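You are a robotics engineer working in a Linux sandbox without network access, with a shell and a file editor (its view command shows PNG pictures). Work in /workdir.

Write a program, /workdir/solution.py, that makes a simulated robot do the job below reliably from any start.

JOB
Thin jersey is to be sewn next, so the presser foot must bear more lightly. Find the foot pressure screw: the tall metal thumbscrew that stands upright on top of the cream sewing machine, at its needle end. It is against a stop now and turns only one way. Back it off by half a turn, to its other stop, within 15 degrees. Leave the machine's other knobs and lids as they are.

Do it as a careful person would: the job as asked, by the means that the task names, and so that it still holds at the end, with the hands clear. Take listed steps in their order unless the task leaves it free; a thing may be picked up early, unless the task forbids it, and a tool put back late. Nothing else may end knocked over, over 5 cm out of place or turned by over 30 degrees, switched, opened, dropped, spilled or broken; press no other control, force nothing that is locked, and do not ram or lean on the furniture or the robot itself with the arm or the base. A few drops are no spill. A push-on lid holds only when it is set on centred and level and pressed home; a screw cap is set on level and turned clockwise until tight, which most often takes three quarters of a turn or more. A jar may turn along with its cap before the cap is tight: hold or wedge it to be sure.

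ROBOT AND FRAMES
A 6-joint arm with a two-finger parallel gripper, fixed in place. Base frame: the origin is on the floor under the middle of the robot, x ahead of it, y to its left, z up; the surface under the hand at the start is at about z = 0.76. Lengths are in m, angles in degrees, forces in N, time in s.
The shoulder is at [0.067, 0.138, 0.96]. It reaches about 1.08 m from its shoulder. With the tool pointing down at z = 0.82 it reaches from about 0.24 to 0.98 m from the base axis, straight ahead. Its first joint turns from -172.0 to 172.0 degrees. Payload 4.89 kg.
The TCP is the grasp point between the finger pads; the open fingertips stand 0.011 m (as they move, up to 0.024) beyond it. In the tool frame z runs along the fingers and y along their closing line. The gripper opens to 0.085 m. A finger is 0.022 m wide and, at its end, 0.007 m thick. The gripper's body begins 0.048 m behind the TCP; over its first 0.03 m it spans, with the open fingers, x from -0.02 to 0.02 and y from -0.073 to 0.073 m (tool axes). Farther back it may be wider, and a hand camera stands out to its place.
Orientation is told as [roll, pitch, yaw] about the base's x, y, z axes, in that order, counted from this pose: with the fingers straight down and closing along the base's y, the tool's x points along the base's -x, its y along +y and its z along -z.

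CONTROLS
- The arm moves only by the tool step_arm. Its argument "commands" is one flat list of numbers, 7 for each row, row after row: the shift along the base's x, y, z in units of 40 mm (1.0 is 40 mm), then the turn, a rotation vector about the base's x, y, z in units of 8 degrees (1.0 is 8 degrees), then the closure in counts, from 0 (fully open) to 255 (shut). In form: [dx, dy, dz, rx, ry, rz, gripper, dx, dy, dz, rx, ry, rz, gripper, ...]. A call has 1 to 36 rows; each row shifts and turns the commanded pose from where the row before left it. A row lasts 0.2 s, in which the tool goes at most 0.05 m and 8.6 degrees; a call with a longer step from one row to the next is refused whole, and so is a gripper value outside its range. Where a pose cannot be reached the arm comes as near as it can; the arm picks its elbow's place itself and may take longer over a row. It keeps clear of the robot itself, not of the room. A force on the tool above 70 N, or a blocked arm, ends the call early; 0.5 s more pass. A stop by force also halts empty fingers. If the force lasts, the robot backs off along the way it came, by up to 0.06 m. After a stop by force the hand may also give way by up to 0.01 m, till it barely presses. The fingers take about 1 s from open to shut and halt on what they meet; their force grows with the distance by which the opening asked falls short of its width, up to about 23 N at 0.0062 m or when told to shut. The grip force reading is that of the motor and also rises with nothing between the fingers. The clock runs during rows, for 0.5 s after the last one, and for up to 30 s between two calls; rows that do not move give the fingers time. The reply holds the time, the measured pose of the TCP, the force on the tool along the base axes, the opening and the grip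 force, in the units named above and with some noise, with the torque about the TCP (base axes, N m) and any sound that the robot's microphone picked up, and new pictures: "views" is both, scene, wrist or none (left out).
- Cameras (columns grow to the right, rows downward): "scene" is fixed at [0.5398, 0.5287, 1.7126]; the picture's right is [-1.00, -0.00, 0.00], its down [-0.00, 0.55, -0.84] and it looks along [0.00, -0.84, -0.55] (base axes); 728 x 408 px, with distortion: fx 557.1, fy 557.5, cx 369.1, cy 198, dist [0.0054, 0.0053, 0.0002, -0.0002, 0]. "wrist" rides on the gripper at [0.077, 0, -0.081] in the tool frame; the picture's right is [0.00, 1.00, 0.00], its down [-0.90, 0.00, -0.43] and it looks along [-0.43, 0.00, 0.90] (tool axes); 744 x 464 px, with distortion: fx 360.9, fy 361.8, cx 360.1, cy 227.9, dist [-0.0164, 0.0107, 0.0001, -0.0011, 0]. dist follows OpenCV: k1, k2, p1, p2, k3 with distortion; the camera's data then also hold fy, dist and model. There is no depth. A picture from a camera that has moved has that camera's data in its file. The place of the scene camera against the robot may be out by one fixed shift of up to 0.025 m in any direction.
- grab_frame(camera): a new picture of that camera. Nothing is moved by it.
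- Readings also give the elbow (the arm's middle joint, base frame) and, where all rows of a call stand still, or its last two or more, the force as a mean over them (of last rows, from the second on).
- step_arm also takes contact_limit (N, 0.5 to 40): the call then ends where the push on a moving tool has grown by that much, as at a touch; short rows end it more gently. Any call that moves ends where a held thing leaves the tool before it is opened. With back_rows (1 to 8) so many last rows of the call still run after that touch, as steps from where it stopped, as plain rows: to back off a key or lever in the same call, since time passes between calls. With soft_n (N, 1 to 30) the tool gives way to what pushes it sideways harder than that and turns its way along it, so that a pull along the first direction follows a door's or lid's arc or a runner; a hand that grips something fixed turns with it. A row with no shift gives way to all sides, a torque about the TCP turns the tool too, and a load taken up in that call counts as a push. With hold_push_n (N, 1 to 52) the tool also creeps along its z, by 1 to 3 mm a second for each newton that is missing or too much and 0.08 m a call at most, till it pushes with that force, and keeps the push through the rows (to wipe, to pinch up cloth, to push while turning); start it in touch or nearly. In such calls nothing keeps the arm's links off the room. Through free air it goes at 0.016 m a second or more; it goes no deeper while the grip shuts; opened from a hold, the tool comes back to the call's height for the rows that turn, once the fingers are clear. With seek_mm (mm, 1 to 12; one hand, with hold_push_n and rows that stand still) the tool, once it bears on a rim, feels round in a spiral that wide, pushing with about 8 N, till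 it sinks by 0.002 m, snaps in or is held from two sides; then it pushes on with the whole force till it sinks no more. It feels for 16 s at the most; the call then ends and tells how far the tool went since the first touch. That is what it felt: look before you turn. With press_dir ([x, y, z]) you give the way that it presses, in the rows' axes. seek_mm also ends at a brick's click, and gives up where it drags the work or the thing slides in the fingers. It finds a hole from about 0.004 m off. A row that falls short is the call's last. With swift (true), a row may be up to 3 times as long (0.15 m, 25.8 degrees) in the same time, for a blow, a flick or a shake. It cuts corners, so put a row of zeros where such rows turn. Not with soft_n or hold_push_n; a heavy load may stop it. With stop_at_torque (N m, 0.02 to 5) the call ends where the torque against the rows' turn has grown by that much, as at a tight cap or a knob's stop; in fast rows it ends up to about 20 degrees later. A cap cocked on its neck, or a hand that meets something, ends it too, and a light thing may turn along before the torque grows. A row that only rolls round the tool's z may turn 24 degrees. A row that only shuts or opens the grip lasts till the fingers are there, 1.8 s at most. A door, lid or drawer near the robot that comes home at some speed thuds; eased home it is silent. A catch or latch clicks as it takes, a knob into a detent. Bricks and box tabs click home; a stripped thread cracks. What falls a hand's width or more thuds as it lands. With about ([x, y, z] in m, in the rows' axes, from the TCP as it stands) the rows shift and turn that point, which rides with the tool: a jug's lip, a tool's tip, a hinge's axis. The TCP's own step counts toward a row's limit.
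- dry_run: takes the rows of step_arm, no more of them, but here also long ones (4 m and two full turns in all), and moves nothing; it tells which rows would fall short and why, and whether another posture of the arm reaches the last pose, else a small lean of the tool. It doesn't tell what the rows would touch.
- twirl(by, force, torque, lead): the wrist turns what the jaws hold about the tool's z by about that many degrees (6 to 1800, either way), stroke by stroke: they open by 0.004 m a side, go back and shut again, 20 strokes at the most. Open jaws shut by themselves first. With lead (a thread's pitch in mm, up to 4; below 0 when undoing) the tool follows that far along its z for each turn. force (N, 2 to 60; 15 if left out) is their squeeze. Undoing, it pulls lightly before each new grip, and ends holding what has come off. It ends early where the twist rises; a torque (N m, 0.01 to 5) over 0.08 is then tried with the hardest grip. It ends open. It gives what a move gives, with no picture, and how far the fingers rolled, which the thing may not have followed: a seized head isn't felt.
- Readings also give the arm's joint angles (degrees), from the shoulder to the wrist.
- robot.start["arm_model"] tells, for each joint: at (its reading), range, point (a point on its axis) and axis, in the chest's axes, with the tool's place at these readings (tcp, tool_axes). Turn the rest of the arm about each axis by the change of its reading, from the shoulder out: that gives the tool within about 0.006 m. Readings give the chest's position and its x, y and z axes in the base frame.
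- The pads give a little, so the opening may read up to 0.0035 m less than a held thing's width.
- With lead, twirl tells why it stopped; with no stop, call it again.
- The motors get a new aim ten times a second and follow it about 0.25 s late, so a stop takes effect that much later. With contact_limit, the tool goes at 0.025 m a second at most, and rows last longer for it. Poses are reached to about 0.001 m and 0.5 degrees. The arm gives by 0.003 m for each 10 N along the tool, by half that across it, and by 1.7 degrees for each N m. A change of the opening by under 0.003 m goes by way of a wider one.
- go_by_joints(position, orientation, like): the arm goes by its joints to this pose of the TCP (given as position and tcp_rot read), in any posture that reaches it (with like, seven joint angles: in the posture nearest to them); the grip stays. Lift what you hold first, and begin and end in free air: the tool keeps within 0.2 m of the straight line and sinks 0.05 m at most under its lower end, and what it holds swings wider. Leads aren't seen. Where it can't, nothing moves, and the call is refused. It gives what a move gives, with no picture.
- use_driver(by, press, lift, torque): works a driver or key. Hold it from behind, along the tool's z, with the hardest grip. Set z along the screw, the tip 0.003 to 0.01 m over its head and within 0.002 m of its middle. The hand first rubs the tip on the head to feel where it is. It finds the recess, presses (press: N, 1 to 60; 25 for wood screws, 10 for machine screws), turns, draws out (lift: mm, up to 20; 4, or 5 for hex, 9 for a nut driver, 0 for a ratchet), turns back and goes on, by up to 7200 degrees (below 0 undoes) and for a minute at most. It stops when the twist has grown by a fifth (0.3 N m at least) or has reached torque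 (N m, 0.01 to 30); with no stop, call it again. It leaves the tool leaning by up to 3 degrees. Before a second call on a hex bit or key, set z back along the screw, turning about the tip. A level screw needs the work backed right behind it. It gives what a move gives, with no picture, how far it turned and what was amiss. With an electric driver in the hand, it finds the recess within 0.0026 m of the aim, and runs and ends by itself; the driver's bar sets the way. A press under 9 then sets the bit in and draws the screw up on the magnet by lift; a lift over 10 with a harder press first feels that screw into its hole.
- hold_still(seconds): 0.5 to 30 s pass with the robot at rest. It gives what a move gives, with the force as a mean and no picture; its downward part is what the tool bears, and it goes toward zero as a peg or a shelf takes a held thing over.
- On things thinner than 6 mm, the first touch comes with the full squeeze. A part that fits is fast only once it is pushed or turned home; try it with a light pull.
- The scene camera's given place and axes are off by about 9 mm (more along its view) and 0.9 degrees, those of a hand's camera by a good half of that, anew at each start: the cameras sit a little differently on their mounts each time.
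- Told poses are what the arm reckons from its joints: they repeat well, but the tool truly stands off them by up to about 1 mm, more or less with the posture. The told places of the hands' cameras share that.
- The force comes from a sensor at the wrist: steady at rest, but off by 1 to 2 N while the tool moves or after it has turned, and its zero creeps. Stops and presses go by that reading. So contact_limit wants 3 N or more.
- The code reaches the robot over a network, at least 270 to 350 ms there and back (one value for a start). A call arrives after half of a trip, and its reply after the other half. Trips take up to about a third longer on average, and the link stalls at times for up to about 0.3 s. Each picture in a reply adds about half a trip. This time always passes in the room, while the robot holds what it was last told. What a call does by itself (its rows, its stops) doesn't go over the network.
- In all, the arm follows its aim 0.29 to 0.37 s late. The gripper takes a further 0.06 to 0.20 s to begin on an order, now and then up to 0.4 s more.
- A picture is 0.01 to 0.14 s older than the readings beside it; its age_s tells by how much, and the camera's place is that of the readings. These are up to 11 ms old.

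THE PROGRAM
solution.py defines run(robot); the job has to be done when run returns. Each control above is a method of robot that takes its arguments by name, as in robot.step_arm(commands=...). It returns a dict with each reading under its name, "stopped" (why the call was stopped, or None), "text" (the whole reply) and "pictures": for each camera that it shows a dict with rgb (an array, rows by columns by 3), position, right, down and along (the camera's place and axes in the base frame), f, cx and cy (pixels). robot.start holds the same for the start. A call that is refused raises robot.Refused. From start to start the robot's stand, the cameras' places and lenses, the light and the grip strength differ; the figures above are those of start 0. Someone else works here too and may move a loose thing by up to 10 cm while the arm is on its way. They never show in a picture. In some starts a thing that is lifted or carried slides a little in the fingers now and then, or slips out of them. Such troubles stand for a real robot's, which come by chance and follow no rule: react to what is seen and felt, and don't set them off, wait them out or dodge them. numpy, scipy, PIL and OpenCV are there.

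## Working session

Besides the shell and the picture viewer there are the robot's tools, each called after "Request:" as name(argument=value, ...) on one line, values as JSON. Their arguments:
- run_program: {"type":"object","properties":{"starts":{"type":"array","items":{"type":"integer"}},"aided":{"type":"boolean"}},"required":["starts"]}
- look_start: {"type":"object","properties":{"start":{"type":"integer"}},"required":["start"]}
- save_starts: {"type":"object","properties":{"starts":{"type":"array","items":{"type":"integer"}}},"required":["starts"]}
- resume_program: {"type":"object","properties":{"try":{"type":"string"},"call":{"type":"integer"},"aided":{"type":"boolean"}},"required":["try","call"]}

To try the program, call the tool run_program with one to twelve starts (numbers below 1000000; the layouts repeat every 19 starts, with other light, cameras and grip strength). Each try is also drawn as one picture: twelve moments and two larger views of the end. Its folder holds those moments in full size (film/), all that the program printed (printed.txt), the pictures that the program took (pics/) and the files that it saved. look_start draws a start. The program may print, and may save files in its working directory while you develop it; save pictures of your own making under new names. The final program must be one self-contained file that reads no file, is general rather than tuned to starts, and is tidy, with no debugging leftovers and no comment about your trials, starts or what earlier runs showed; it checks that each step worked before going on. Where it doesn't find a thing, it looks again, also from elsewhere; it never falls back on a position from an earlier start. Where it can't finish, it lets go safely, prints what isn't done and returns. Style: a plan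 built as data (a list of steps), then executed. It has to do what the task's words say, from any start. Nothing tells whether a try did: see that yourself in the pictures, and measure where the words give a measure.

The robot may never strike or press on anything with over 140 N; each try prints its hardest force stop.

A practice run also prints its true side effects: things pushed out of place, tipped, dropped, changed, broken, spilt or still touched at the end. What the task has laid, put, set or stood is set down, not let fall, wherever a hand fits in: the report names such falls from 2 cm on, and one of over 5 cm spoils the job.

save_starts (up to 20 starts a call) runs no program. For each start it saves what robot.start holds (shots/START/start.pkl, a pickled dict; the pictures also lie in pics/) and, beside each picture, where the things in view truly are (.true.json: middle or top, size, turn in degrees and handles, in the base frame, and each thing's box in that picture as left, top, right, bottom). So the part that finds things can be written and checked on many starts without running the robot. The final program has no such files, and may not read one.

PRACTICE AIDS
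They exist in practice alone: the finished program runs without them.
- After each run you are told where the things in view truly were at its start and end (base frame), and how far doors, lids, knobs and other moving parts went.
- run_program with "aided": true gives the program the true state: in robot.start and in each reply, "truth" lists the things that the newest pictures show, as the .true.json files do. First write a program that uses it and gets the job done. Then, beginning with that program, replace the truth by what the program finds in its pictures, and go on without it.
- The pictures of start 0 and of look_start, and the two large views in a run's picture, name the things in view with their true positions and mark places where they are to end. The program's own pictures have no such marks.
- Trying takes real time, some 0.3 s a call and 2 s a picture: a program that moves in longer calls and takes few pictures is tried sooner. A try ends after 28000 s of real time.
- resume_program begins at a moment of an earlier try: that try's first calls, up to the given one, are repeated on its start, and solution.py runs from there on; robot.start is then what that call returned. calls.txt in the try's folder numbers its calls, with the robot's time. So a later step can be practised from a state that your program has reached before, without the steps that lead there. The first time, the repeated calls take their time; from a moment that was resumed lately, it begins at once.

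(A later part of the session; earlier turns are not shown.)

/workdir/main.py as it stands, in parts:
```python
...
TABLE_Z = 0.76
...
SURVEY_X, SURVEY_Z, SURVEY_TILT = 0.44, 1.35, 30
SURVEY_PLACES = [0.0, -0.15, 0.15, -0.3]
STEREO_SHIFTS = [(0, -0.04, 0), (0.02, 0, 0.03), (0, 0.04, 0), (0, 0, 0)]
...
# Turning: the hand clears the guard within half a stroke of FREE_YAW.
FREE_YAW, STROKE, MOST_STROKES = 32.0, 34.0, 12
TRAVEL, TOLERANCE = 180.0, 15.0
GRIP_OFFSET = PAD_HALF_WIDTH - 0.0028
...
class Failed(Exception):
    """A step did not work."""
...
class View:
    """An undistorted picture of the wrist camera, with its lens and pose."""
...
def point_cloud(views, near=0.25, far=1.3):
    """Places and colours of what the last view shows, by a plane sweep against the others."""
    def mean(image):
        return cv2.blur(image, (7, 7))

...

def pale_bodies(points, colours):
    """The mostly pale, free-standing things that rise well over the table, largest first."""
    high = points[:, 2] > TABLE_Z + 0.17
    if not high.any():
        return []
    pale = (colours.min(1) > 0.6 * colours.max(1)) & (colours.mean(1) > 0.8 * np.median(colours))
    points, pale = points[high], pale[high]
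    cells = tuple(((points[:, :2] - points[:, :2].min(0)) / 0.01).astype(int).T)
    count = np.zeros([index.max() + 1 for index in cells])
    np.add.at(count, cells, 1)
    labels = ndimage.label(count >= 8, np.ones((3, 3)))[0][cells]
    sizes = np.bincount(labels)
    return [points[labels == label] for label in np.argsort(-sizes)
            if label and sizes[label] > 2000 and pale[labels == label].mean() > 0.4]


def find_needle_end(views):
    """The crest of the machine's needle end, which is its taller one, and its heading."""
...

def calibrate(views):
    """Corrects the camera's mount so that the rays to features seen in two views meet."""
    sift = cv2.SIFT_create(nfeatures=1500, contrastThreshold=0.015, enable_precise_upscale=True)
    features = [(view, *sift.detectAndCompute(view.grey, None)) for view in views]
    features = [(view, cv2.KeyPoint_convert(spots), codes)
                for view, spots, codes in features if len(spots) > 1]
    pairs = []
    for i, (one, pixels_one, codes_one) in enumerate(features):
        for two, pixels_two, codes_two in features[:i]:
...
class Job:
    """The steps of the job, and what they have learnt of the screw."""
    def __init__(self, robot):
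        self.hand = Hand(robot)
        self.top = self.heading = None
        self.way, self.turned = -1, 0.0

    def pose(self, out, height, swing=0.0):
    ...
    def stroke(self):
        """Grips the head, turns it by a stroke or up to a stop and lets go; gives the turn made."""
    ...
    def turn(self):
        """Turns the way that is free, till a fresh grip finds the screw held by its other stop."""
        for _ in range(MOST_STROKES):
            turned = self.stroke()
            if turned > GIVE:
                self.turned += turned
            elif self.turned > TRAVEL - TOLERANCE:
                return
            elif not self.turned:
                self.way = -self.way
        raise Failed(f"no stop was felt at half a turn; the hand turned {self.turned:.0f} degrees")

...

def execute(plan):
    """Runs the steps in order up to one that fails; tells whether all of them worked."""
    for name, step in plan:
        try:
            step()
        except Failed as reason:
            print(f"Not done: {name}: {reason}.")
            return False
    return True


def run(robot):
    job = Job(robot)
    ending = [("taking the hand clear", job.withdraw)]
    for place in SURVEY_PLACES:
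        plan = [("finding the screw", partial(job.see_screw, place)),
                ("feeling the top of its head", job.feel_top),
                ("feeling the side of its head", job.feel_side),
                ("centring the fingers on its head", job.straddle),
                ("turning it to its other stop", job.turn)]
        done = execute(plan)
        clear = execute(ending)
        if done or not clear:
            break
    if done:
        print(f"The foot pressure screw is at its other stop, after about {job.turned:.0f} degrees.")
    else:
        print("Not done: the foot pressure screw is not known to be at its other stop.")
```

Request:
resume_program(try="011_start117", call=30, aided=true)

```text
start 117: the program ran to its end; ended at 163 s after 45 calls; force stops 0; side effects: none; picture: runs/013_start117/film.png
truly, at the start (base frame, m): foot pressure knob middle [0.752, -0.149, 1.074], turned to 0.0 degrees (shut 0.0, open 180.0)
truly, at the end (base frame, m): foot pressure knob middle [0.752, -0.149, 1.074], turned to 177.3 degrees (shut 0.0, open 180.0); oil filler lid middle [0.736, -0.285, 1.058], turned to -0.0 degrees (shut 0.0, open 110.0); presser foot lever middle [0.812, -0.13, 0.904], turned to -0.0 degrees (shut 0.0, open 70.0); thread cone middle [1.0, -0.147, 1.124], turned 20.0 degrees; presser foot middle [0.747, -0.151, 0.853], slid to -0.0 (shut 0.0, open 0.008); thread cone middle [1.003, -0.193, 1.124], turned 67.0 degrees; slim thread cone middle [1.001, -0.234, 1.124], turned 114.0 degrees; lamp lead middle [0.976, -0.105, 0.949]; thread cone middle [1.01, -0.276, 1.124], turned 161.0 degrees; mini thread cone middle [1.003, -0.309, 1.105], turned -152.0 degrees; phone middle [0.655, -0.224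, 0.818], turned 90.0 degrees; thread cone middle [1.01, -0.343, 1.124], turned -105.0 degrees; short thread cone middle [0.903, -0.088, 0.798], turned -90.0 degrees; thread cone middle [1.013, -0.383, 1.124], turned -58.0 degrees; stout thread cone middle [0.937, -0.148, 0.787], turned -92.0 degrees; extension cord middle [0.972, 0.116, 0.976]
truly, parts that move: foot pressure knob turns from 0 (shut) to 180 (open) degrees: 0 at the start, 0 to 180 on the way, 177.3 at the end; oil filler lid turns from 0 (shut) to 110 (open) degrees: -0 at the start, -0 to -0 on the way, -0 at the end; left needle tension knob turns from 0 (shut) to 180 (open) degrees: 90 at the start, 90 to 90 on the way, 90 at the end; presser foot lever turns from 0 (shut) to 70 (open) degrees: -0 at the start, -0 to -0 on the way, -0 at the end; presser foot slides from 0 (shut) to 8 (open) mm: -0 at the start, -0 to -0 on the way, -0 at the end; middle needle tension knob turns from 0 (shut) to 180 (open) degrees: 90 at the start, 90 to 90 on the way, 90 at the end; right needle tension knob turns from 0 (shut) to 180 (open) degrees: 90 at the start, 90 to 90 on the way, 90 at the end
0 open [0.8, 0.3, 0.2] 0.02 shut [-1.8, 1.9, 0.1] -0.02
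    -6.4 0.0 [-2.3, 1.8, 0.2] 6.4
    -13.3 0.02 [-2.4, 1.4, 0.0] 13.3
    -20.3 -0.01 [-3.7, 1.9, 0.3] 20.2
    -26.8 -0.01 [-3.8, 1.3, 0.3] 26.6
    -33.7 0.01 [-3.7, 1.4, 0.6] 33.5
1 open [1.1, 0.0, 0.0] 0.0 shut [-0.3, 1.3, -0.2] 0.0
    -6.5 0.0 [-1.3, -0.2, -0.1] 40.1
    -13.5 0.0 [-1.6, 1.5, -0.1] 47.0
    -20.4 0.0 [-4.8, 0.7, -0.1] 53.9
    -27.2 -0.01 [-3.5, 1.9, 0.1] 60.5
    -33.7 -0.01 [-3.9, 0.8, -0.3] 67.0
2 open [1.3, 0.1, -0.3] 0.02 shut [3.5, -1.4, -0.2] 0.04
   S -33.8 3.5 0.01 [-0.6, -1.4, 0.1] 100.8 
3 open [1.2, 0.5, 0.0] 0.0 shut [-1.0, 2.1, 0.2] 0.0
   S -33.6 3.4 -0.04 [-4.3, 0.8, 0.2] 134.5 
4 open [1.2, 0.4, -0.3] 0.01 shut [0.6, 0.4, 0.3] 0.0
   S -34.2 3.4 0.0 [-4.2, 0.3, 0.0] 168.9 
5 open [1.0, 0.5, 0.2] -0.02 shut [-0.4, 1.5, -0.1] -0.03
   S -12.7 2.1 0.0 [-1.9, 1.4, 0.0] 177.0 stopped in row 7: the torque grew by the amount asked; the commanded pose is now the measured one
6 open [0.6, 0.3, 0.0] 0.0 shut [0.5, 0.1, 0.2] 0.0
    -6.7 0.11 [-1.5, 1.0, -0.1] 180.0
    -13.4 0.08 [-2.4, 1.3, 0.0] 180.0
    -20.5 0.05 [-3.0, 1.7, -0.1] 180.0
    -27.0 0.1 [0.0, 0.0, 0.1] 180.0
    -33.8 0.08 [-1.3, -0.1, -0.1] 180.0
7 open [1.4, 0.6, 0.2] 0.02 shut [-0.8, 2.0, 0.1] 0.02
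   S -5.1 1.6 -0.02 [-1.1, 0.6, 0.2] 177.6 stopped in row 4: the torque grew by the amount asked; the commanded pose is now the measured one
```

```bash
cd /workdir && python - <<'EOF'
s=open('main.py').read()
s=s.replace("TRAVEL, TOLERANCE = 180.0, 15.0","TRAVEL, TOLERANCE = 180.0, 10.0")
s=s.replace("""        self.way, self.turned = -1, 0.0
""","""        self.way, self.turned, self.strokes_left = CLOCKWISE, 0.0, MOST_STROKES
""")
s=s.replace("FREE_YAW, STROKE, MOST_STROKES = 32.0, 34.0, 12\n","FREE_YAW, STROKE, MOST_STROKES = 32.0, 34.0, 14\nCLOCKWISE = -1\n")
s=s.replace("""        for _ in range(MOST_STROKES):
            turned = self.stroke()
""","""        while self.strokes_left:
            turned = self.stroke()
            self.strokes_left -= 1
""")
s=s[:s.index('def execute(plan):')]+'''def build_plan(job, place):
    """The job's steps as (name, action), beginning with a look from one place."""
    return [("finding the screw", partial(job.see_screw, place)),
            ("feeling the top of its head", job.feel_top),
            ("feeling the side of its head", job.feel_side),
            ("centring the fingers on its head", job.straddle),
            ("turning it to its other stop", job.turn)]


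def execute(plan):
    """Runs the steps in order up to one that fails; tells whether all of them worked."""
    for name, action in plan:
        try:
            action()
        except Failed as reason:
            print(f"Not done: {name}: {reason}.")
            return False
    return True


def run(robot):
    job = Job(robot)
    for place in SURVEY_PLACES:
        done = execute(build_plan(job, place))
        clear = execute([("taking the hand clear", job.withdraw)])
        if done:
            print("The foot pressure screw is backed off to its other stop.")
            return
        if not (clear and job.strokes_left):
            break
    print("Not done: the foot pressure screw is not known to be at its other stop.")
'''
open('main.py','w').write(s)

# practice-only harness: spoil the first three looks in different ways
h=s.replace('def run(robot):','def run0(robot):')+'''
_fs=find_screw
_n=[0]
def find_screw(views, top, heading):
    _n[0]+=1
    t,hd=_fs(views,top,heading)
    if _n[0]==1: raise Failed("injected")
    if _n[0]==2: return t+[0.012,0.022,0.0],hd
    if _n[0]==3: return t+[-0.004,0.009,0.0],hd
    return t,hd
def run(robot):
    _n[0]=0
    run0(robot)
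'''
open('solution.py','w').write(h)
EOF
```

```text
(no output)
```

Request:
run_program(starts=[100,101,102], aided=true)

```text
start 100: the program ran to its end; ended at 123 s after 42 calls; force stops 0; side effects: none; picture: runs/014_start100/film.png
truly, at the start (base frame, m): foot pressure knob middle [0.752, -0.099, 1.074], turned to 0.0 degrees (shut 0.0, open 180.0)
truly, at the end (base frame, m): foot pressure knob middle [0.752, -0.099, 1.074], turned to 0.0 degrees (shut 0.0, open 180.0); left needle tension knob middle [0.658, -0.353, 1.031], turned to 90.0 degrees (shut 0.0, open 180.0); oil filler lid middle [0.736, -0.235, 1.058], turned to -0.0 degrees (shut 0.0, open 110.0); middle needle tension knob middle [0.658, -0.375, 0.979], turned to 90.0 degrees (shut 0.0, open 180.0)
truly, parts that move: foot pressure knob turns from 0 (shut) to 180 (open) degrees: 0 at the start, 0 to 0 on the way, 0 at the end; left needle tension knob turns from 0 (shut) to 180 (open) degrees: 90 at the start, 90 to 90 on the way, 90 at the end; oil filler lid turns from 0 (shut) to 110 (open) degrees: -0 at the start, -0 to -0 on the way, -0 at the end; middle needle tension knob turns from 0 (shut) to 180 (open) degrees: 90 at the start, 90 to 90 on the way, 90 at the end; presser foot lever turns from 0 (shut) to 70 (open) degrees: -0 at the start, -0 to -0 on the way, -0 at the end; right needle tension knob turns from 0 (shut) to 180 (open) degrees: 90 at the start, 90 to 90 on the way, 90 at the end; presser foot slides from 0 (shut) to 8 (open) mm: -0 at the start, -0 to -0 on the way, -0 at the end
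stage [0.18 0.47] 0.52 [ 7.2  7.2 -9.6] 0
stage [0.25 0.42] 0.51 [-0.8  0.8  1.6] 0
stage [0.25 0.4 ] 0.58 [-0.3  0.6  0.6] 1
Not done: finding the screw: injected.
stage [0.22 0.5 ] 0.51 [12.  12.  -7.2] 0
stage [0.25 0.43] 0.53 [-0.8  0.   0. ] 0
stage [0.25 0.39] 0.59 [ 0.  -0.3  0. ] -1
seen [ 0.7389 -0.1117  1.0937] 1.2 [ 0.7621 -0.078   1.0865] 0.2
Not done: feeling the top of its head: the fingers did not meet the screw where it was seen.
Not done: finding the screw: no sewing machine is in view.
Not done: finding the screw: no sewing machine is in view.
Not done: the foot pressure screw is not known to be at its other stop.

start 101: the program ran to its end; ended at 184 s after 63 calls; force stops 0; side effects: none; picture: runs/014_start101/film.png
truly, at the start (base frame, m): foot pressure knob middle [0.752, -0.149, 1.074], turned to 0.0 degrees (shut 0.0, open 180.0)
truly, at the end (base frame, m): foot pressure knob middle [0.752, -0.149, 1.074], turned to 0.0 degrees (shut 0.0, open 180.0); oil filler lid middle [0.736, -0.285, 1.058], turned to -0.0 degrees (shut 0.0, open 110.0); thread cone middle [1.0, -0.147, 1.124], turned 20.0 degrees; thread cone middle [0.998, -0.106, 1.124], turned -27.0 degrees; thread cone middle [1.003, -0.193, 1.124], turned 67.0 degrees; thread cone middle [0.994, -0.047, 1.124], turned -74.0 degrees; slim thread cone middle [1.001, -0.235, 1.124], turned 114.0 degrees; slim thread cone middle [0.989, -0.012, 1.124], turned -121.0 degrees; thread cone middle [0.993, 0.024, 1.124], turned -168.0 degrees; thread cone middle [1.01, -0.276, 1.124], turned 161.0 degrees; presser foot lever middle [0.812, -0.13, 0.904], turned to -0.0 degrees (shut 0.0, open 70.0); slim thread cone middle [0.985, 0.062, 1.124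], turned 145.0 degrees; mini thread cone middle [1.003, -0.309, 1.105], turned -152.0 degrees; left needle tension knob middle [0.658, -0.403, 1.031], turned to 90.0 degrees (shut 0.0, open 180.0); thread cone middle [1.01, -0.343, 1.124], turned -105.0 degrees; lamp lead middle [0.976, -0.105, 0.949]
truly, parts that move: foot pressure knob turns from 0 (shut) to 180 (open) degrees: 0 at the start, 0 to 0 on the way, 0 at the end; oil filler lid turns from 0 (shut) to 110 (open) degrees: -0 at the start, -0 to -0 on the way, -0 at the end; left needle tension knob turns from 0 (shut) to 180 (open) degrees: 90 at the start, 90 to 90 on the way, 90 at the end; presser foot lever turns from 0 (shut) to 70 (open) degrees: -0 at the start, -0 to -0 on the way, -0 at the end; presser foot slides from 0 (shut) to 8 (open) mm: -0 at the start, -0 to -0 on the way, -0 at the end; middle needle tension knob turns from 0 (shut) to 180 (open) degrees: 90 at the start, 90 to 90 on the way, 90 at the end
stage [0.24 0.41] 0.41 [-12.    2.4  -2.4] 0
stage [0.21 0.36] 0.55 [6.4 1.6 1.6] 0
stage [0.22 0.41] 0.6 [-0.3  0.6 -0.6] 4
Not done: finding the screw: injected.
stage [0.26 0.5 ] 0.53 [-4.8  9.6  0. ] 0
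stage [0.28 0.42] 0.55 [-0.8  0.   0. ] 0
stage [0.26 0.39] 0.63 [-0.3  0.   0.3] -1
seen [ 0.7578 -0.16    1.0867] 0.7 [ 0.7639 -0.1284  1.087 ] -0.3
Not done: feeling the top of its head: the fingers did not meet the screw where it was seen.
Not done: finding the screw: no sewing machine is in view.
stage [0.21 0.48] 0.45 [0.  4.8 0. ] 0
stage [0.28 0.44] 0.55 [0.8 0.8 0.8] 0
stage [0.28 0.4 ] 0.63 [ 0.  -0.3 -0.3] 0
seen [ 0.7517 -0.1553  1.085 ] 0.4 [ 0.7485 -0.141   1.0855] 0.4
correct -1.52
correct -2.84
Not done: centring the fingers on its head: the hand met something on its way.
Not done: the foot pressure screw is not known to be at its other stop.

start 102: the program ran to its end; ended at 303 s after 109 calls; force stops 0; side effects: none; picture: runs/014_start102/film.png
truly, at the start (base frame, m): foot pressure knob middle [0.752, -0.049, 1.074], turned to 0.0 degrees (shut 0.0, open 180.0); oil filler lid middle [0.736, -0.185, 1.058], turned to -0.0 degrees (shut 0.0, open 110.0); left needle tension knob middle [0.658, -0.303, 1.031], turned to 90.0 degrees (shut 0.0, open 180.0)
truly, at the end (base frame, m): foot pressure knob middle [0.752, -0.049, 1.074], turned to 177.1 degrees (shut 0.0, open 180.0); oil filler lid middle [0.736, -0.185, 1.058], turned to -0.0 degrees (shut 0.0, open 110.0); thread cone middle [1.0, -0.047, 1.124], turned 20.0 degrees; thread cone middle [0.998, -0.006, 1.124], turned -27.0 degrees; thread cone middle [1.003, -0.093, 1.124], turned 67.0 degrees; slim thread cone middle [1.001, -0.135, 1.124], turned 114.0 degrees; thread cone middle [1.01, -0.176, 1.124], turned 161.0 degrees; thread cone middle [0.993, 0.124, 1.124], turned -168.0 degrees; presser foot lever middle [0.812, -0.03, 0.904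], turned to -0.0 degrees (shut 0.0, open 70.0); mini thread cone middle [1.003, -0.209, 1.105], turned -152.0 degrees; left needle tension knob middle [0.658, -0.303, 1.031], turned to 90.0 degrees (shut 0.0, open 180.0); thread cone middle [1.01, -0.243, 1.124], turned -105.0 degrees; lamp lead middle [0.976, -0.005, 0.949]; thread cone middle [1.013, -0.283, 1.124], turned -58.0 degrees; middle needle tension knob middle [0.658, -0.325, 0.979], turned to 90.0 degrees (shut 0.0, open 180.0); phone middle [0.655, -0.124, 0.818], turned 90.0 degrees
truly, parts that move: foot pressure knob turns from 0 (shut) to 180 (open) degrees: 0 at the start, 0 to 178.1 on the way, 177.1 at the end; oil filler lid turns from 0 (shut) to 110 (open) degrees: -0 at the start, -0 to -0 on the way, -0 at the end; left needle tension knob turns from 0 (shut) to 180 (open) degrees: 90 at the start, 90 to 90 on the way, 90 at the end; presser foot lever turns from 0 (shut) to 70 (open) degrees: -0 at the start, -0 to -0 on the way, -0 at the end; middle needle tension knob turns from 0 (shut) to 180 (open) degrees: 90 at the start, 90 to 90 on the way, 90 at the end; presser foot slides from 0 (shut) to 8 (open) mm: -0 at the start, -0 to -0 on the way, -0 at the end; right needle tension knob turns from 0 (shut) to 180 (open) degrees: 90 at the start, 90 to 90 on the way, 90 at the end
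stage [0.25 0.48] 0.46 [ 4.8 14.4  0. ] 0
stage [0.3  0.44] 0.59 [-0.8  0.8  1.6] 0
stage [0.29 0.41] 0.65 [ 0.  -0.3 -0.3] 0
Not done: finding the screw: injected.
stage [0.28 0.45] 0.44 [ 4.8 12.   4.8] 0
stage [0.26 0.45] 0.56 [0.8 0.8 0. ] 0
stage [0.24 0.42] 0.63 [ 0.3  0.  -0.3] 0
seen [ 0.7452 -0.0632  1.0808] 0.7 [ 0.7631 -0.0284  1.0853] 0.7
Not done: feeling the top of its head: the fingers did not meet the screw where it was seen.
stage [0.25 0.45] 0.51 [0.  9.6 2.4] 0
stage [0.21 0.3 ] 0.5 [ 8.   0.  -1.6] 0
stage [0.28 0.41] 0.64 [-0.6  1.2  0.6] 5
seen [ 0.7429 -0.0611  1.0844] -4.9 [ 0.7463 -0.0413  1.0858] 0.1
Not done: feeling the top of its head: the fingers did not meet the screw where it was seen.
stage [0.28 0.41] 0.45 [-2.4 12.   7.2] 0
stage [0.26 0.38] 0.55 [ 1.6 -0.8 -0.8] 0
stage [0.26 0.41] 0.65 [ 0.   0.3 -0.3] 2
seen [ 0.7507 -0.0622  1.0802] -2.0 [ 0.7499 -0.0507  1.0863] -0.0
correct -0.59
correct 2.03
width 8.1
correct 0.2
felt [ 0.7516 -0.0494  1.0857]
stroke -1 34.2 False 0.0084 0.0084 40.9
stroke -1 33.7 False 0.0084 0.0084 40.6
stroke -1 33.7 False 0.0084 0.0084 40.9
stroke -1 33.8 False 0.0084 0.0084 41.0
stroke -1 33.8 False 0.0084 0.0084 40.6
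stroke -1 11.6 True 0.0084 0.0084 41.0
stroke -1 3.0 True 0.0084 0.0084 40.6
The foot pressure screw is backed off to its other stop.
```

```bash
cd /workdir && ls runs/014_start100/pics | grep png | tr '\n' ' '; echo; cat runs/014_start100/pics/$(ls runs/014_start100/pics | grep wrist.json | head -2 | tail -1); cat > t5.py <<'EOF'
import glob, json, sys, numpy as np, cv2
from PIL import Image
import main as M
def load(run):
    out=[]
    for f in sorted(glob.glob(f'runs/{run}/pics/*wrist.png')):
        d=json.load(open(f[:-4]+'.json')); d['rgb']=np.array(Image.open(f).convert('RGB')); out.append((f,d))
    return out
def surveys(run):
    L=load(run); res=[]; i=0
    while i<len(L)-3:
        if all(L[i+k][1]['position'][2]>1.36 and L[i+k][1]['position'][0]<0.37 and L[i+k][1]['along'][0]>0.8 for k in range(4)):
            res.append([M.View(d) for _,d in L[i:i+4]]); i+=4
        else: i+=1
    return res
def describe(S):
    P,C=M.point_cloud(S)
    for body in M.pale_bodies(P,C):
        across, along = np.linalg.eigh(np.cov(body[:, :2].T))[1].T
        width = np.ptp(np.percentile(body[:, :2] @ across, [0.5, 99.5]))
        st = body[:, :2] @ along
        first, last = np.percentile(st, [0.5, 99.5])
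        ends = [body[st < first + 0.07], body[st > last - 0.07]]
        tops = [np.percentile(end[:, 2], 97) for end in ends]
        print('   body',len(body),body.mean(0).round(2),'len',round(last-first,3),'w',round(width,3),np.round(tops,3))
    return P,C
if __name__=='__main__':
    rows=[]
    for run in ['014_start100','014_start101','014_start102']:
        for S in surveys(run):
            print(run,S[-1].origin.round(2)); P,C=describe(S)
            try: M.find_needle_end(S)
            except M.Failed:
                im=np.zeros((464,744,3),np.uint8); h=P[:,2]>0.93
                u=((0.5-P[h,1])*500).astype(int); v=((1.3-P[h,0])*500).astype(int); ok=(u>=0)&(u<744)&(v>=0)&(v<464)
                im[v[ok],u[ok]]=np.maximum(C[h][ok],60)
                rows.append(np.hstack([S[-1].rgb,im])); print('   FAILED')
    Image.fromarray(np.vstack(rows)).save('view/survey_fail.png')
EOF
python t5.py
```

```text
000_scene.png 000_wrist.png 002_wrist.png 004_wrist.png 005_wrist.png 006_wrist.png 008_wrist.png 010_wrist.png 011_wrist.png 012_wrist.png 014_wrist.png 015_wrist.png 016_wrist.png 018_wrist.png 022_wrist.png 024_wrist.png 025_wrist.png 026_wrist.png 028_wrist.png 029_wrist.png 031_wrist.png 032_wrist.png 033_wrist.png 035_wrist.png 036_wrist.png 037_wrist.png 049_wrist.png 050_wrist.png 051_wrist.png 053_wrist.png 055_wrist.png 057_wrist.png 058_wrist.png 059_wrist.png 
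{"position": [0.332, -0.0408, 1.3821], "right": [-0.0018, 1.0, 0.0017], "down": [0.5653, -0.0004, 0.8249], "along": [0.8249, 0.0025, -0.5653], "f": 360.9, "cx": 360.1, "cy": 227.9, "fy": 361.8, "dist": [-0.0164, 0.0107, 0.0001, -0.0011, 0], "model": "radial", "age_s": 0.036}014_start100 [ 0.33 -0.    1.38]
   body 19758 [ 0.7  -0.26  1.02] len 0.434 w 0.146 [1.045 1.093]
   body 6651 [0.76 0.37 1.02] len 0.21 w 0.123 [1.097 1.091]
014_start100 [ 0.33 -0.15  1.38]
   body 16871 [ 0.7  -0.29  1.01] len 0.434 w 0.139 [1.04  1.094]
   body 8508 [ 0.9  -0.49  1.09] len 0.511 w 0.094 [1.235 1.167]
   body 4898 [0.78 0.36 1.  ] len 0.2 w 0.111 [1.096 1.076]
014_start100 [0.33 0.15 1.38]
   body 14394 [ 0.7  -0.18  1.02] len 0.284 w 0.135 [1.052 1.096]
   body 3370 [0.72 0.38 1.02] len 0.133 w 0.083 [1.082 1.177]
   body 2612 [0.83 0.35 1.03] len 0.106 w 0.075 [1.09  1.092]
   body 2083 [0.96 0.71 1.13] len 0.098 w 0.089 [1.188 1.187]
   FAILED
014_start100 [ 0.33 -0.3   1.38]
   body 15259 [ 0.7  -0.27  1.02] len 0.446 w 0.114 [1.041 1.293]
   FAILED
014_start101 [ 0.33 -0.    1.38]
   body 16767 [ 0.71 -0.3   1.01] len 0.43 w 0.141 [1.039 1.088]
   body 2976 [0.74 0.34 1.02] len 0.119 w 0.094 [1.079 1.082]
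014_start101 [ 0.33 -0.15  1.38]
   body 16412 [ 0.72 -0.32  1.01] len 0.437 w 0.135 [1.039 1.087]
   body 5724 [0.79 0.32 1.01] len 0.214 w 0.105 [1.088 1.08 ]
014_start101 [0.33 0.15 1.38]
   body 11127 [ 0.72 -0.22  1.01] len 0.267 w 0.136 [1.046 1.084]
   body 3039 [0.74 0.34 1.  ] len 0.121 w 0.084 [1.076 1.077]
   body 2214 [0.85 0.3  1.03] len 0.1 w 0.09 [1.358 1.36 ]
   FAILED
014_start101 [ 0.33 -0.3   1.38]
   body 13918 [ 0.71 -0.33  1.01] len 0.432 w 0.125 [1.038 1.085]
   body 7020 [ 0.91 -0.47  1.12] len 0.484 w 0.099 [1.107 1.184]
014_start102 [ 0.33 -0.    1.38]
   body 17916 [ 0.7  -0.23  1.01] len 0.437 w 0.144 [1.033 1.084]
   body 4052 [0.73 0.43 1.01] len 0.117 w 0.091 [1.072 1.072]
   body 3348 [ 0.9  -0.53  1.04] len 0.345 w 0.092 [1.05  1.098]
   body 2987 [0.84 0.4  1.01] len 0.107 w 0.087 [1.079 1.079]
014_start102 [ 0.33 -0.15  1.38]
   body 16222 [ 0.71 -0.23  1.01] len 0.431 w 0.132 [1.032 1.081]
   body 5283 [0.82 0.4  0.99] len 0.195 w 0.106 [1.079 0.988]
014_start102 [0.33 0.15 1.38]
   body 15779 [ 0.7  -0.17  1.01] len 0.329 w 0.135 [1.052 1.084]
   body 3912 [0.73 0.43 1.01] len 0.118 w 0.081 [1.074 1.078]
   body 2364 [0.84 0.39 1.02] len 0.102 w 0.08 [1.204 1.203]
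014_start102 [ 0.33 -0.3   1.38]
   body 15131 [ 0.71 -0.22  1.01] len 0.428 w 0.132 [1.018 1.08 ]
   body 10115 [ 0.91 -0.44  1.11] len 0.519 w 0.152 [1.179 1.169]
```

View /workdir/view/survey_fail.png

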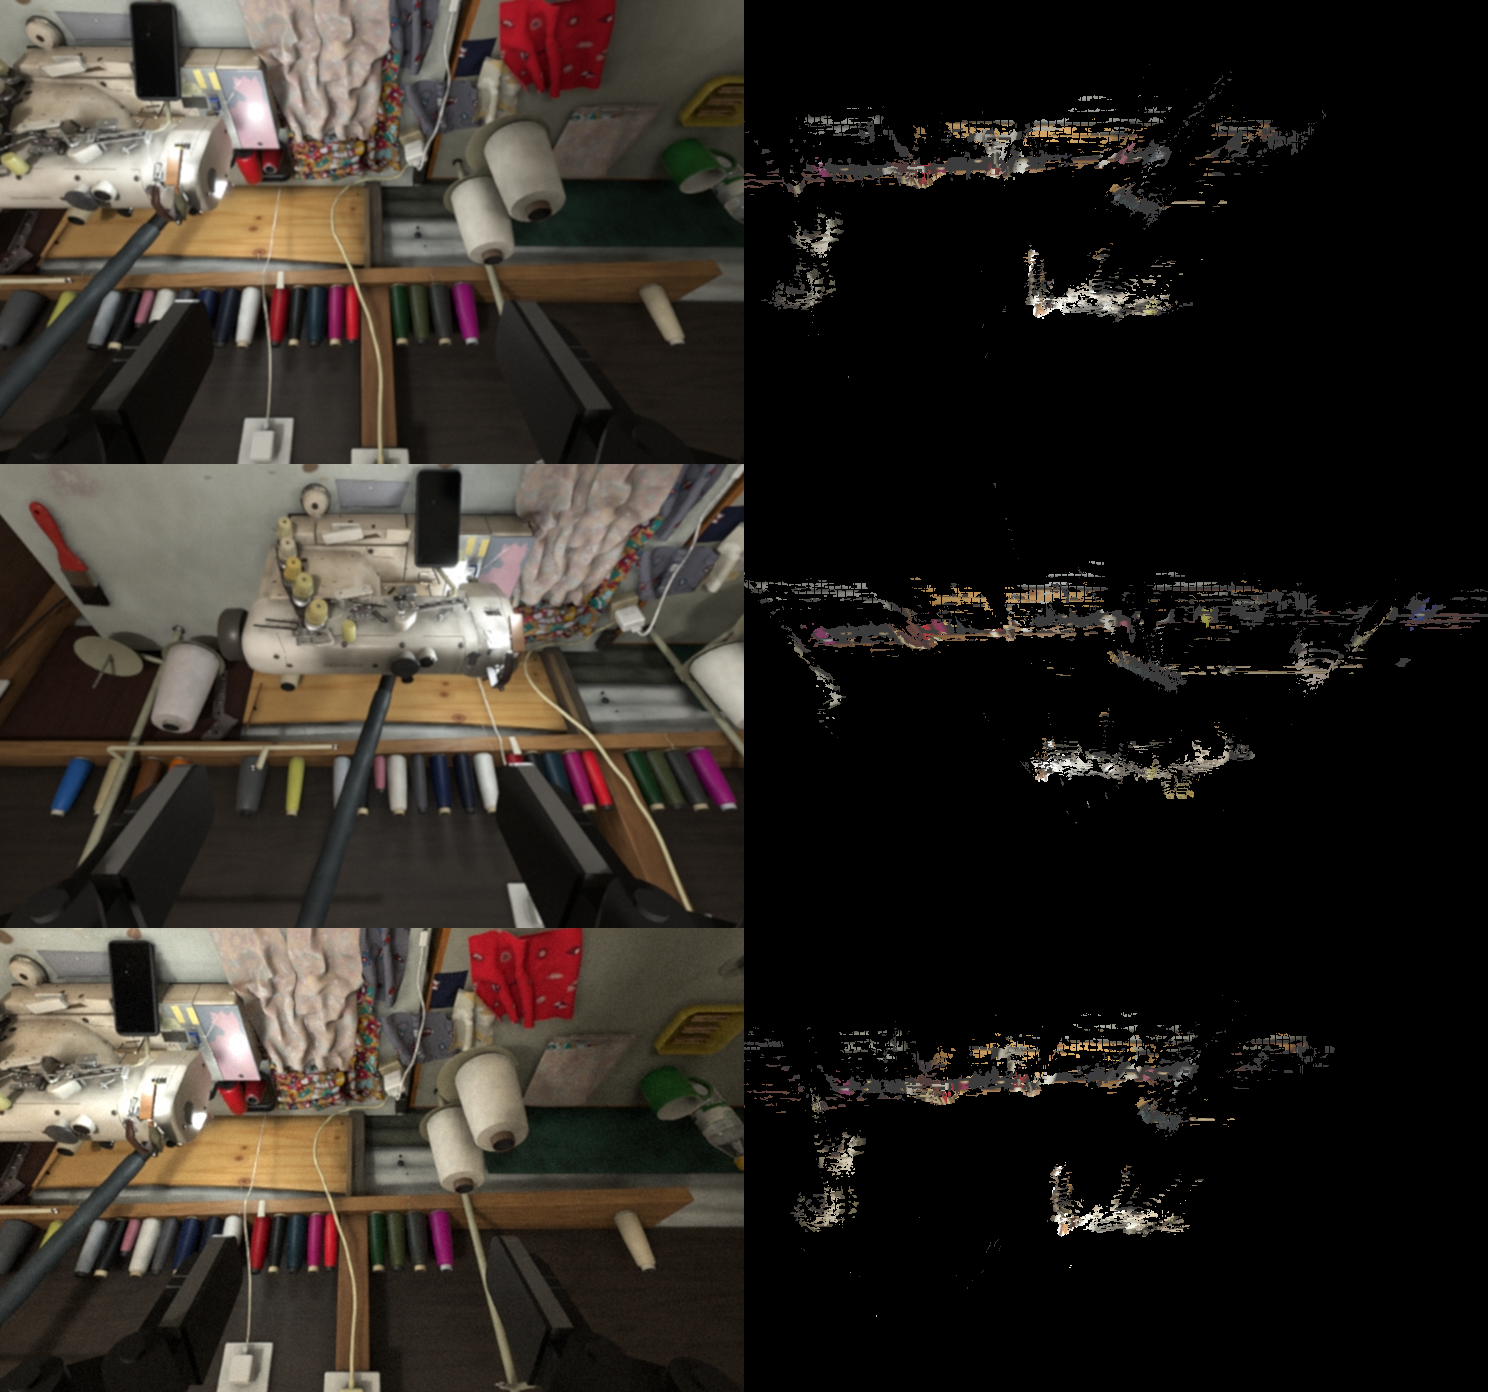

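```bash
cd /workdir && python - <<'EOF'
s=open('main.py').read()
a=s.index('def pale_bodies('); b=s.index('def calibrate(')
s=s[:a]+'''def pale_body(points, colours):
    """The points of the palest large thing that stands free and rises well over the table."""
    high = points[:, 2] > TABLE_Z + 0.17
    if not high.any():
        raise Failed("nothing tall is in view")
    pale = (colours.min(1) > 0.6 * colours.max(1)) & (colours.mean(1) > 0.8 * np.median(colours))
    points, pale = points[high], pale[high]
    cells = tuple(((points[:, :2] - points[:, :2].min(0)) / 0.01).astype(int).T)
    count = np.zeros([index.max() + 1 for index in cells])
    np.add.at(count, cells, 1)
    labels = ndimage.label(count >= 8, np.ones((3, 3)))[0][cells]
    pale_counts = np.bincount(labels, pale & (labels > 0))
    print("   pale", np.sort(pale_counts)[::-1][:3], np.sum(labels == pale_counts.argmax()))  # DBG
    if pale_counts.max() < 3000:
        raise Failed("nothing large and pale is in view")
    body = points[labels == pale_counts.argmax()]
    body = body[np.argsort(body[:, 2])]
    layers = np.split(body, np.flatnonzero(np.diff(body[:, 2]) > 0.01) + 1)
    return max(layers, key=len)  # false matches float apart from it


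def find_needle_end(views):
    """The crest of the machine's needle end, which is its taller one, and its heading."""
    body = pale_body(*point_cloud(views))
    across, along = np.linalg.eigh(np.cov(body[:, :2].T))[1].T
    width = np.ptp(np.percentile(body[:, :2] @ across, [0.5, 99.5]))
    station = body[:, :2] @ along
    first, last = np.percentile(station, [0.5, 99.5])
    ends = [body[station < first + 0.07], body[station > last - 0.07]]
    tops = [np.percentile(end[:, 2], 97) for end in ends]
    if not (0.3 < last - first < 0.65 and 0.06 < width < 0.25
            and min(tops) + 0.02 < max(tops) < TABLE_Z + 0.42):
        raise Failed("no whole sewing machine is in view")
    along = along * np.sign(tops[1] - tops[0])
    back = np.array([along[1], -along[0]])
    end = ends[np.argmax(tops)]
    crest = end[end[:, 2] > max(tops) - 0.015, :2]
    place = along * np.median(crest @ along) + back * np.percentile(crest @ back, 85)
    return np.append(place, max(tops)), np.degrees(np.arctan2(back[1], back[0]))


'''+s[b:]
s=s.replace('''"""The points of the palest large thing that stands free and rises well over the table."""''','''"""The points of the largest pale thing that stands free and rises well over the table."""''')
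s=s.replace("SURVEY_PLACES = [0.0, -0.15, 0.15, -0.3]","SURVEY_PLACES = [0.0, -0.1, 0.1, -0.2, 0.2]")
open('main.py','w').write(s)
EOF
cat > t6.py <<'EOF'
import glob, os, numpy as np
from t5 import *
for run in sorted(os.listdir('runs')):
    if run[:3] not in ('007','008','009','011','014'): continue
    for S in surveys(run):
        print(run,S[-1].origin[1].round(2),end=' ')
        import io,contextlib
        b=io.StringIO()
        with contextlib.redirect_stdout(b):
            try: c,h=M.find_needle_end(S); r=(c.round(3),round(h,1))
            except M.Failed as e: r=(e,)
        print(*r,b.getvalue().strip())
EOF
python t6.py
```

```text
007_start0 0.0 [ 0.75  -0.157  1.088] -2.8 pale [13947. 12039.  4298.] 18201
007_start1 0.0 [ 0.744 -0.064  1.087] 0.6 pale [13874. 12182.  4976.] 17915
007_start13 0.0 [ 0.751 -0.062  1.087] 0.1 pale [14469. 13647.  4222.] 17962
007_start16 -0.0 [ 0.751 -0.104  1.083] -0.3 pale [13787. 11232.  3108.] 17123
007_start18 -0.0 [ 0.767 -0.105  1.082] 0.2 pale [13601. 13104.  5049.] 17266
007_start4 -0.0 [ 0.75  -0.058  1.081] 1.2 pale [13822. 12778.  4071.] 17159
007_start5 0.0 [ 0.749 -0.097  1.082] 0.4 pale [14184. 13360.  4338.] 17894
007_start8 0.0 [ 0.742 -0.105  1.094] -1.1 pale [16122. 13466.  2426.] 20259
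007_start9 0.0 [ 0.743 -0.152  1.087] -3.0 pale [14030. 11841.  2643.] 17844
009_start0 0.0 [ 0.746 -0.158  1.088] -3.7 pale [13181.  7393.  4227.] 17502
009_start3 -0.0 [ 0.755 -0.163  1.079] -3.2 pale [13416.  6303.  1610.] 16654
009_start9 0.0 [ 0.744 -0.15   1.087] -3.1 pale [14406.  7526.  4273.] 18340
011_start100 -0.0 [ 0.743 -0.109  1.093] -1.6 pale [15582.  9649.  3390.] 19081
011_start101 -0.0 [ 0.758 -0.155  1.088] -3.5 pale [13079. 10306.  1796.] 17063
011_start102 -0.0 [ 0.75  -0.065  1.084] -0.2 pale [14795.  8594.  2624.] 18163
011_start103 0.0 [ 0.752 -0.104  1.088] -1.4 pale [13664.  8224.  3893.] 17062
011_start104 -0.0 [ 0.759 -0.147  1.084] -1.6 pale [13976.  7688.  4119.] 17179
011_start117 0.0 [ 0.758 -0.158  1.086] -2.7 pale [13829.  7988.  2270.] 17160
014_start100 -0.0 [ 0.744 -0.108  1.093] -1.3 pale [16245.  9698.  3317.] 19758
014_start100 -0.15 [ 0.739 -0.112  1.094] 1.2 pale [14418. 10076.  4389.] 16871
014_start100 0.15 no whole sewing machine is in view pale [12099.  8944.  2280.] 14394
014_start100 -0.3 [ 0.737 -0.106  1.093] -0.4 pale [12423.  7067.  4575.] 15259
014_start101 -0.0 [ 0.758 -0.154  1.088] -3.7 pale [12937.  9228.  1544.] 16767
014_start101 -0.15 [ 0.758 -0.16   1.087] 0.7 pale [13387.  8605.  3623.] 16412
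014_start101 0.15 no whole sewing machine is in view pale [9461. 7904. 2386.] 11127
014_start101 -0.3 [ 0.752 -0.155  1.085] 0.4 pale [11381.  8110.  2852.] 13918
014_start102 -0.0 [ 0.747 -0.066  1.084] 0.1 pale [14580.  8651.  2568.] 17916
014_start102 -0.15 [ 0.745 -0.063  1.081] 0.7 pale [13771.  8278.  4332.] 16222
014_start102 0.15 [ 0.743 -0.061  1.083] -4.9 pale [12792.  8058.  2529.] 15779
014_start102 -0.3 [ 0.751 -0.062  1.08 ] -2.0 pale [11916.  4388.  4059.] 15131
```

```bash
cd /workdir && python - <<'EOF'
s=open('main.py').read()
s=s.replace('''    pale_counts = np.bincount(labels, pale & (labels > 0))
''','''    pale_counts = np.bincount(labels, pale & (labels > 0))
    print("   frac", [(int(pale_counts[i]), round(pale_counts[i] / np.sum(labels == i), 2).item()) for i in np.argsort(-pale_counts)[:3]])  # DBG
    pale_counts[pale_counts < 0.45 * np.bincount(labels)] = 0
''')
s=s.replace('''    print("   pale", np.sort(pale_counts)[::-1][:3], np.sum(labels == pale_counts.argmax()))  # DBG\n''','')
s=s.replace("The points of the largest pale thing that stands free and rises well over the table.","The points of the largest mostly pale thing that rises well over the table.")
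open('main.py','w').write(s)
EOF
python t6.py
```

```text
007_start0 0.0 [ 0.75  -0.157  1.088] -2.8 frac [(13947, 0.77), (12039, 0.32), (4298, 0.66)]
007_start1 0.0 [ 0.744 -0.064  1.087] 0.6 frac [(13874, 0.77), (12182, 0.32), (4976, 0.69)]
007_start13 0.0 [ 0.751 -0.062  1.087] 0.1 frac [(14469, 0.81), (13647, 0.33), (4222, 0.61)]
007_start16 -0.0 [ 0.751 -0.104  1.083] -0.3 frac [(13787, 0.81), (11232, 0.33), (3108, 0.51)]
007_start18 -0.0 [ 0.767 -0.105  1.082] 0.2 frac [(13601, 0.79), (13104, 0.32), (5049, 0.67)]
007_start4 -0.0 [ 0.75  -0.058  1.081] 1.2 frac [(13822, 0.81), (12778, 0.34), (4071, 0.64)]
007_start5 0.0 [ 0.749 -0.097  1.082] 0.4 frac [(14184, 0.79), (13360, 0.35), (4338, 0.59)]
007_start8 0.0 [ 0.742 -0.105  1.094] -1.1 frac [(16122, 0.8), (13466, 0.32), (2426, 0.51)]
007_start9 0.0 [ 0.743 -0.152  1.087] -3.0 frac [(14030, 0.79), (11841, 0.31), (2643, 0.63)]
009_start0 0.0 [ 0.746 -0.158  1.088] -3.7 frac [(13181, 0.75), (7393, 0.23), (4227, 0.66)]
009_start3 -0.0 [ 0.755 -0.163  1.079] -3.2 frac [(13416, 0.81), (6303, 0.25), (1610, 0.62)]
009_start9 0.0 [ 0.744 -0.15   1.087] -3.1 frac [(14406, 0.79), (7526, 0.24), (4273, 0.64)]
011_start100 -0.0 [ 0.743 -0.109  1.093] -1.6 frac [(15582, 0.82), (9649, 0.27), (3390, 0.5)]
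011_start101 -0.0 [ 0.758 -0.155  1.088] -3.5 frac [(13079, 0.77), (10306, 0.27), (1796, 0.55)]
011_start102 -0.0 [ 0.75  -0.065  1.084] -0.2 frac [(14795, 0.81), (8594, 0.28), (2624, 0.64)]
011_start103 0.0 [ 0.752 -0.104  1.088] -1.4 frac [(13664, 0.8), (8224, 0.25), (3893, 0.6)]
011_start104 -0.0 [ 0.759 -0.147  1.084] -1.6 frac [(13976, 0.81), (7688, 0.24), (4119, 0.66)]
011_start117 0.0 [ 0.758 -0.158  1.086] -2.7 frac [(13829, 0.81), (7988, 0.28), (2270, 0.67)]
014_start100 -0.0 [ 0.744 -0.108  1.093] -1.3 frac [(16245, 0.82), (9698, 0.27), (3317, 0.5)]
014_start100 -0.15 [ 0.739 -0.112  1.094] 1.2 frac [(14418, 0.85), (10076, 0.25), (4389, 0.52)]
014_start100 0.15 no whole sewing machine is in view frac [(12099, 0.84), (8944, 0.26), (2280, 0.87)]
014_start100 -0.3 [ 0.737 -0.106  1.093] -0.4 frac [(12423, 0.81), (7067, 0.26), (4575, 0.32)]
014_start101 -0.0 [ 0.758 -0.154  1.088] -3.7 frac [(12937, 0.77), (9228, 0.28), (1544, 0.52)]
014_start101 -0.15 [ 0.758 -0.16   1.087] 0.7 frac [(13387, 0.82), (8605, 0.29), (3623, 0.3)]
014_start101 0.15 no whole sewing machine is in view frac [(9461, 0.85), (7904, 0.26), (2386, 0.79)]
014_start101 -0.3 [ 0.752 -0.155  1.085] 0.4 frac [(11381, 0.82), (8110, 0.29), (2852, 0.41)]
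014_start102 -0.0 [ 0.747 -0.066  1.084] 0.1 frac [(14580, 0.81), (8651, 0.28), (2568, 0.63)]
014_start102 -0.15 [ 0.745 -0.063  1.081] 0.7 frac [(13771, 0.85), (8278, 0.29), (4332, 0.4)]
014_start102 0.15 [ 0.743 -0.061  1.083] -4.9 frac [(12792, 0.81), (8058, 0.25), (2529, 0.65)]
014_start102 -0.3 [ 0.751 -0.062  1.08 ] -2.0 frac [(11916, 0.79), (4388, 0.18), (4059, 0.4)]
```

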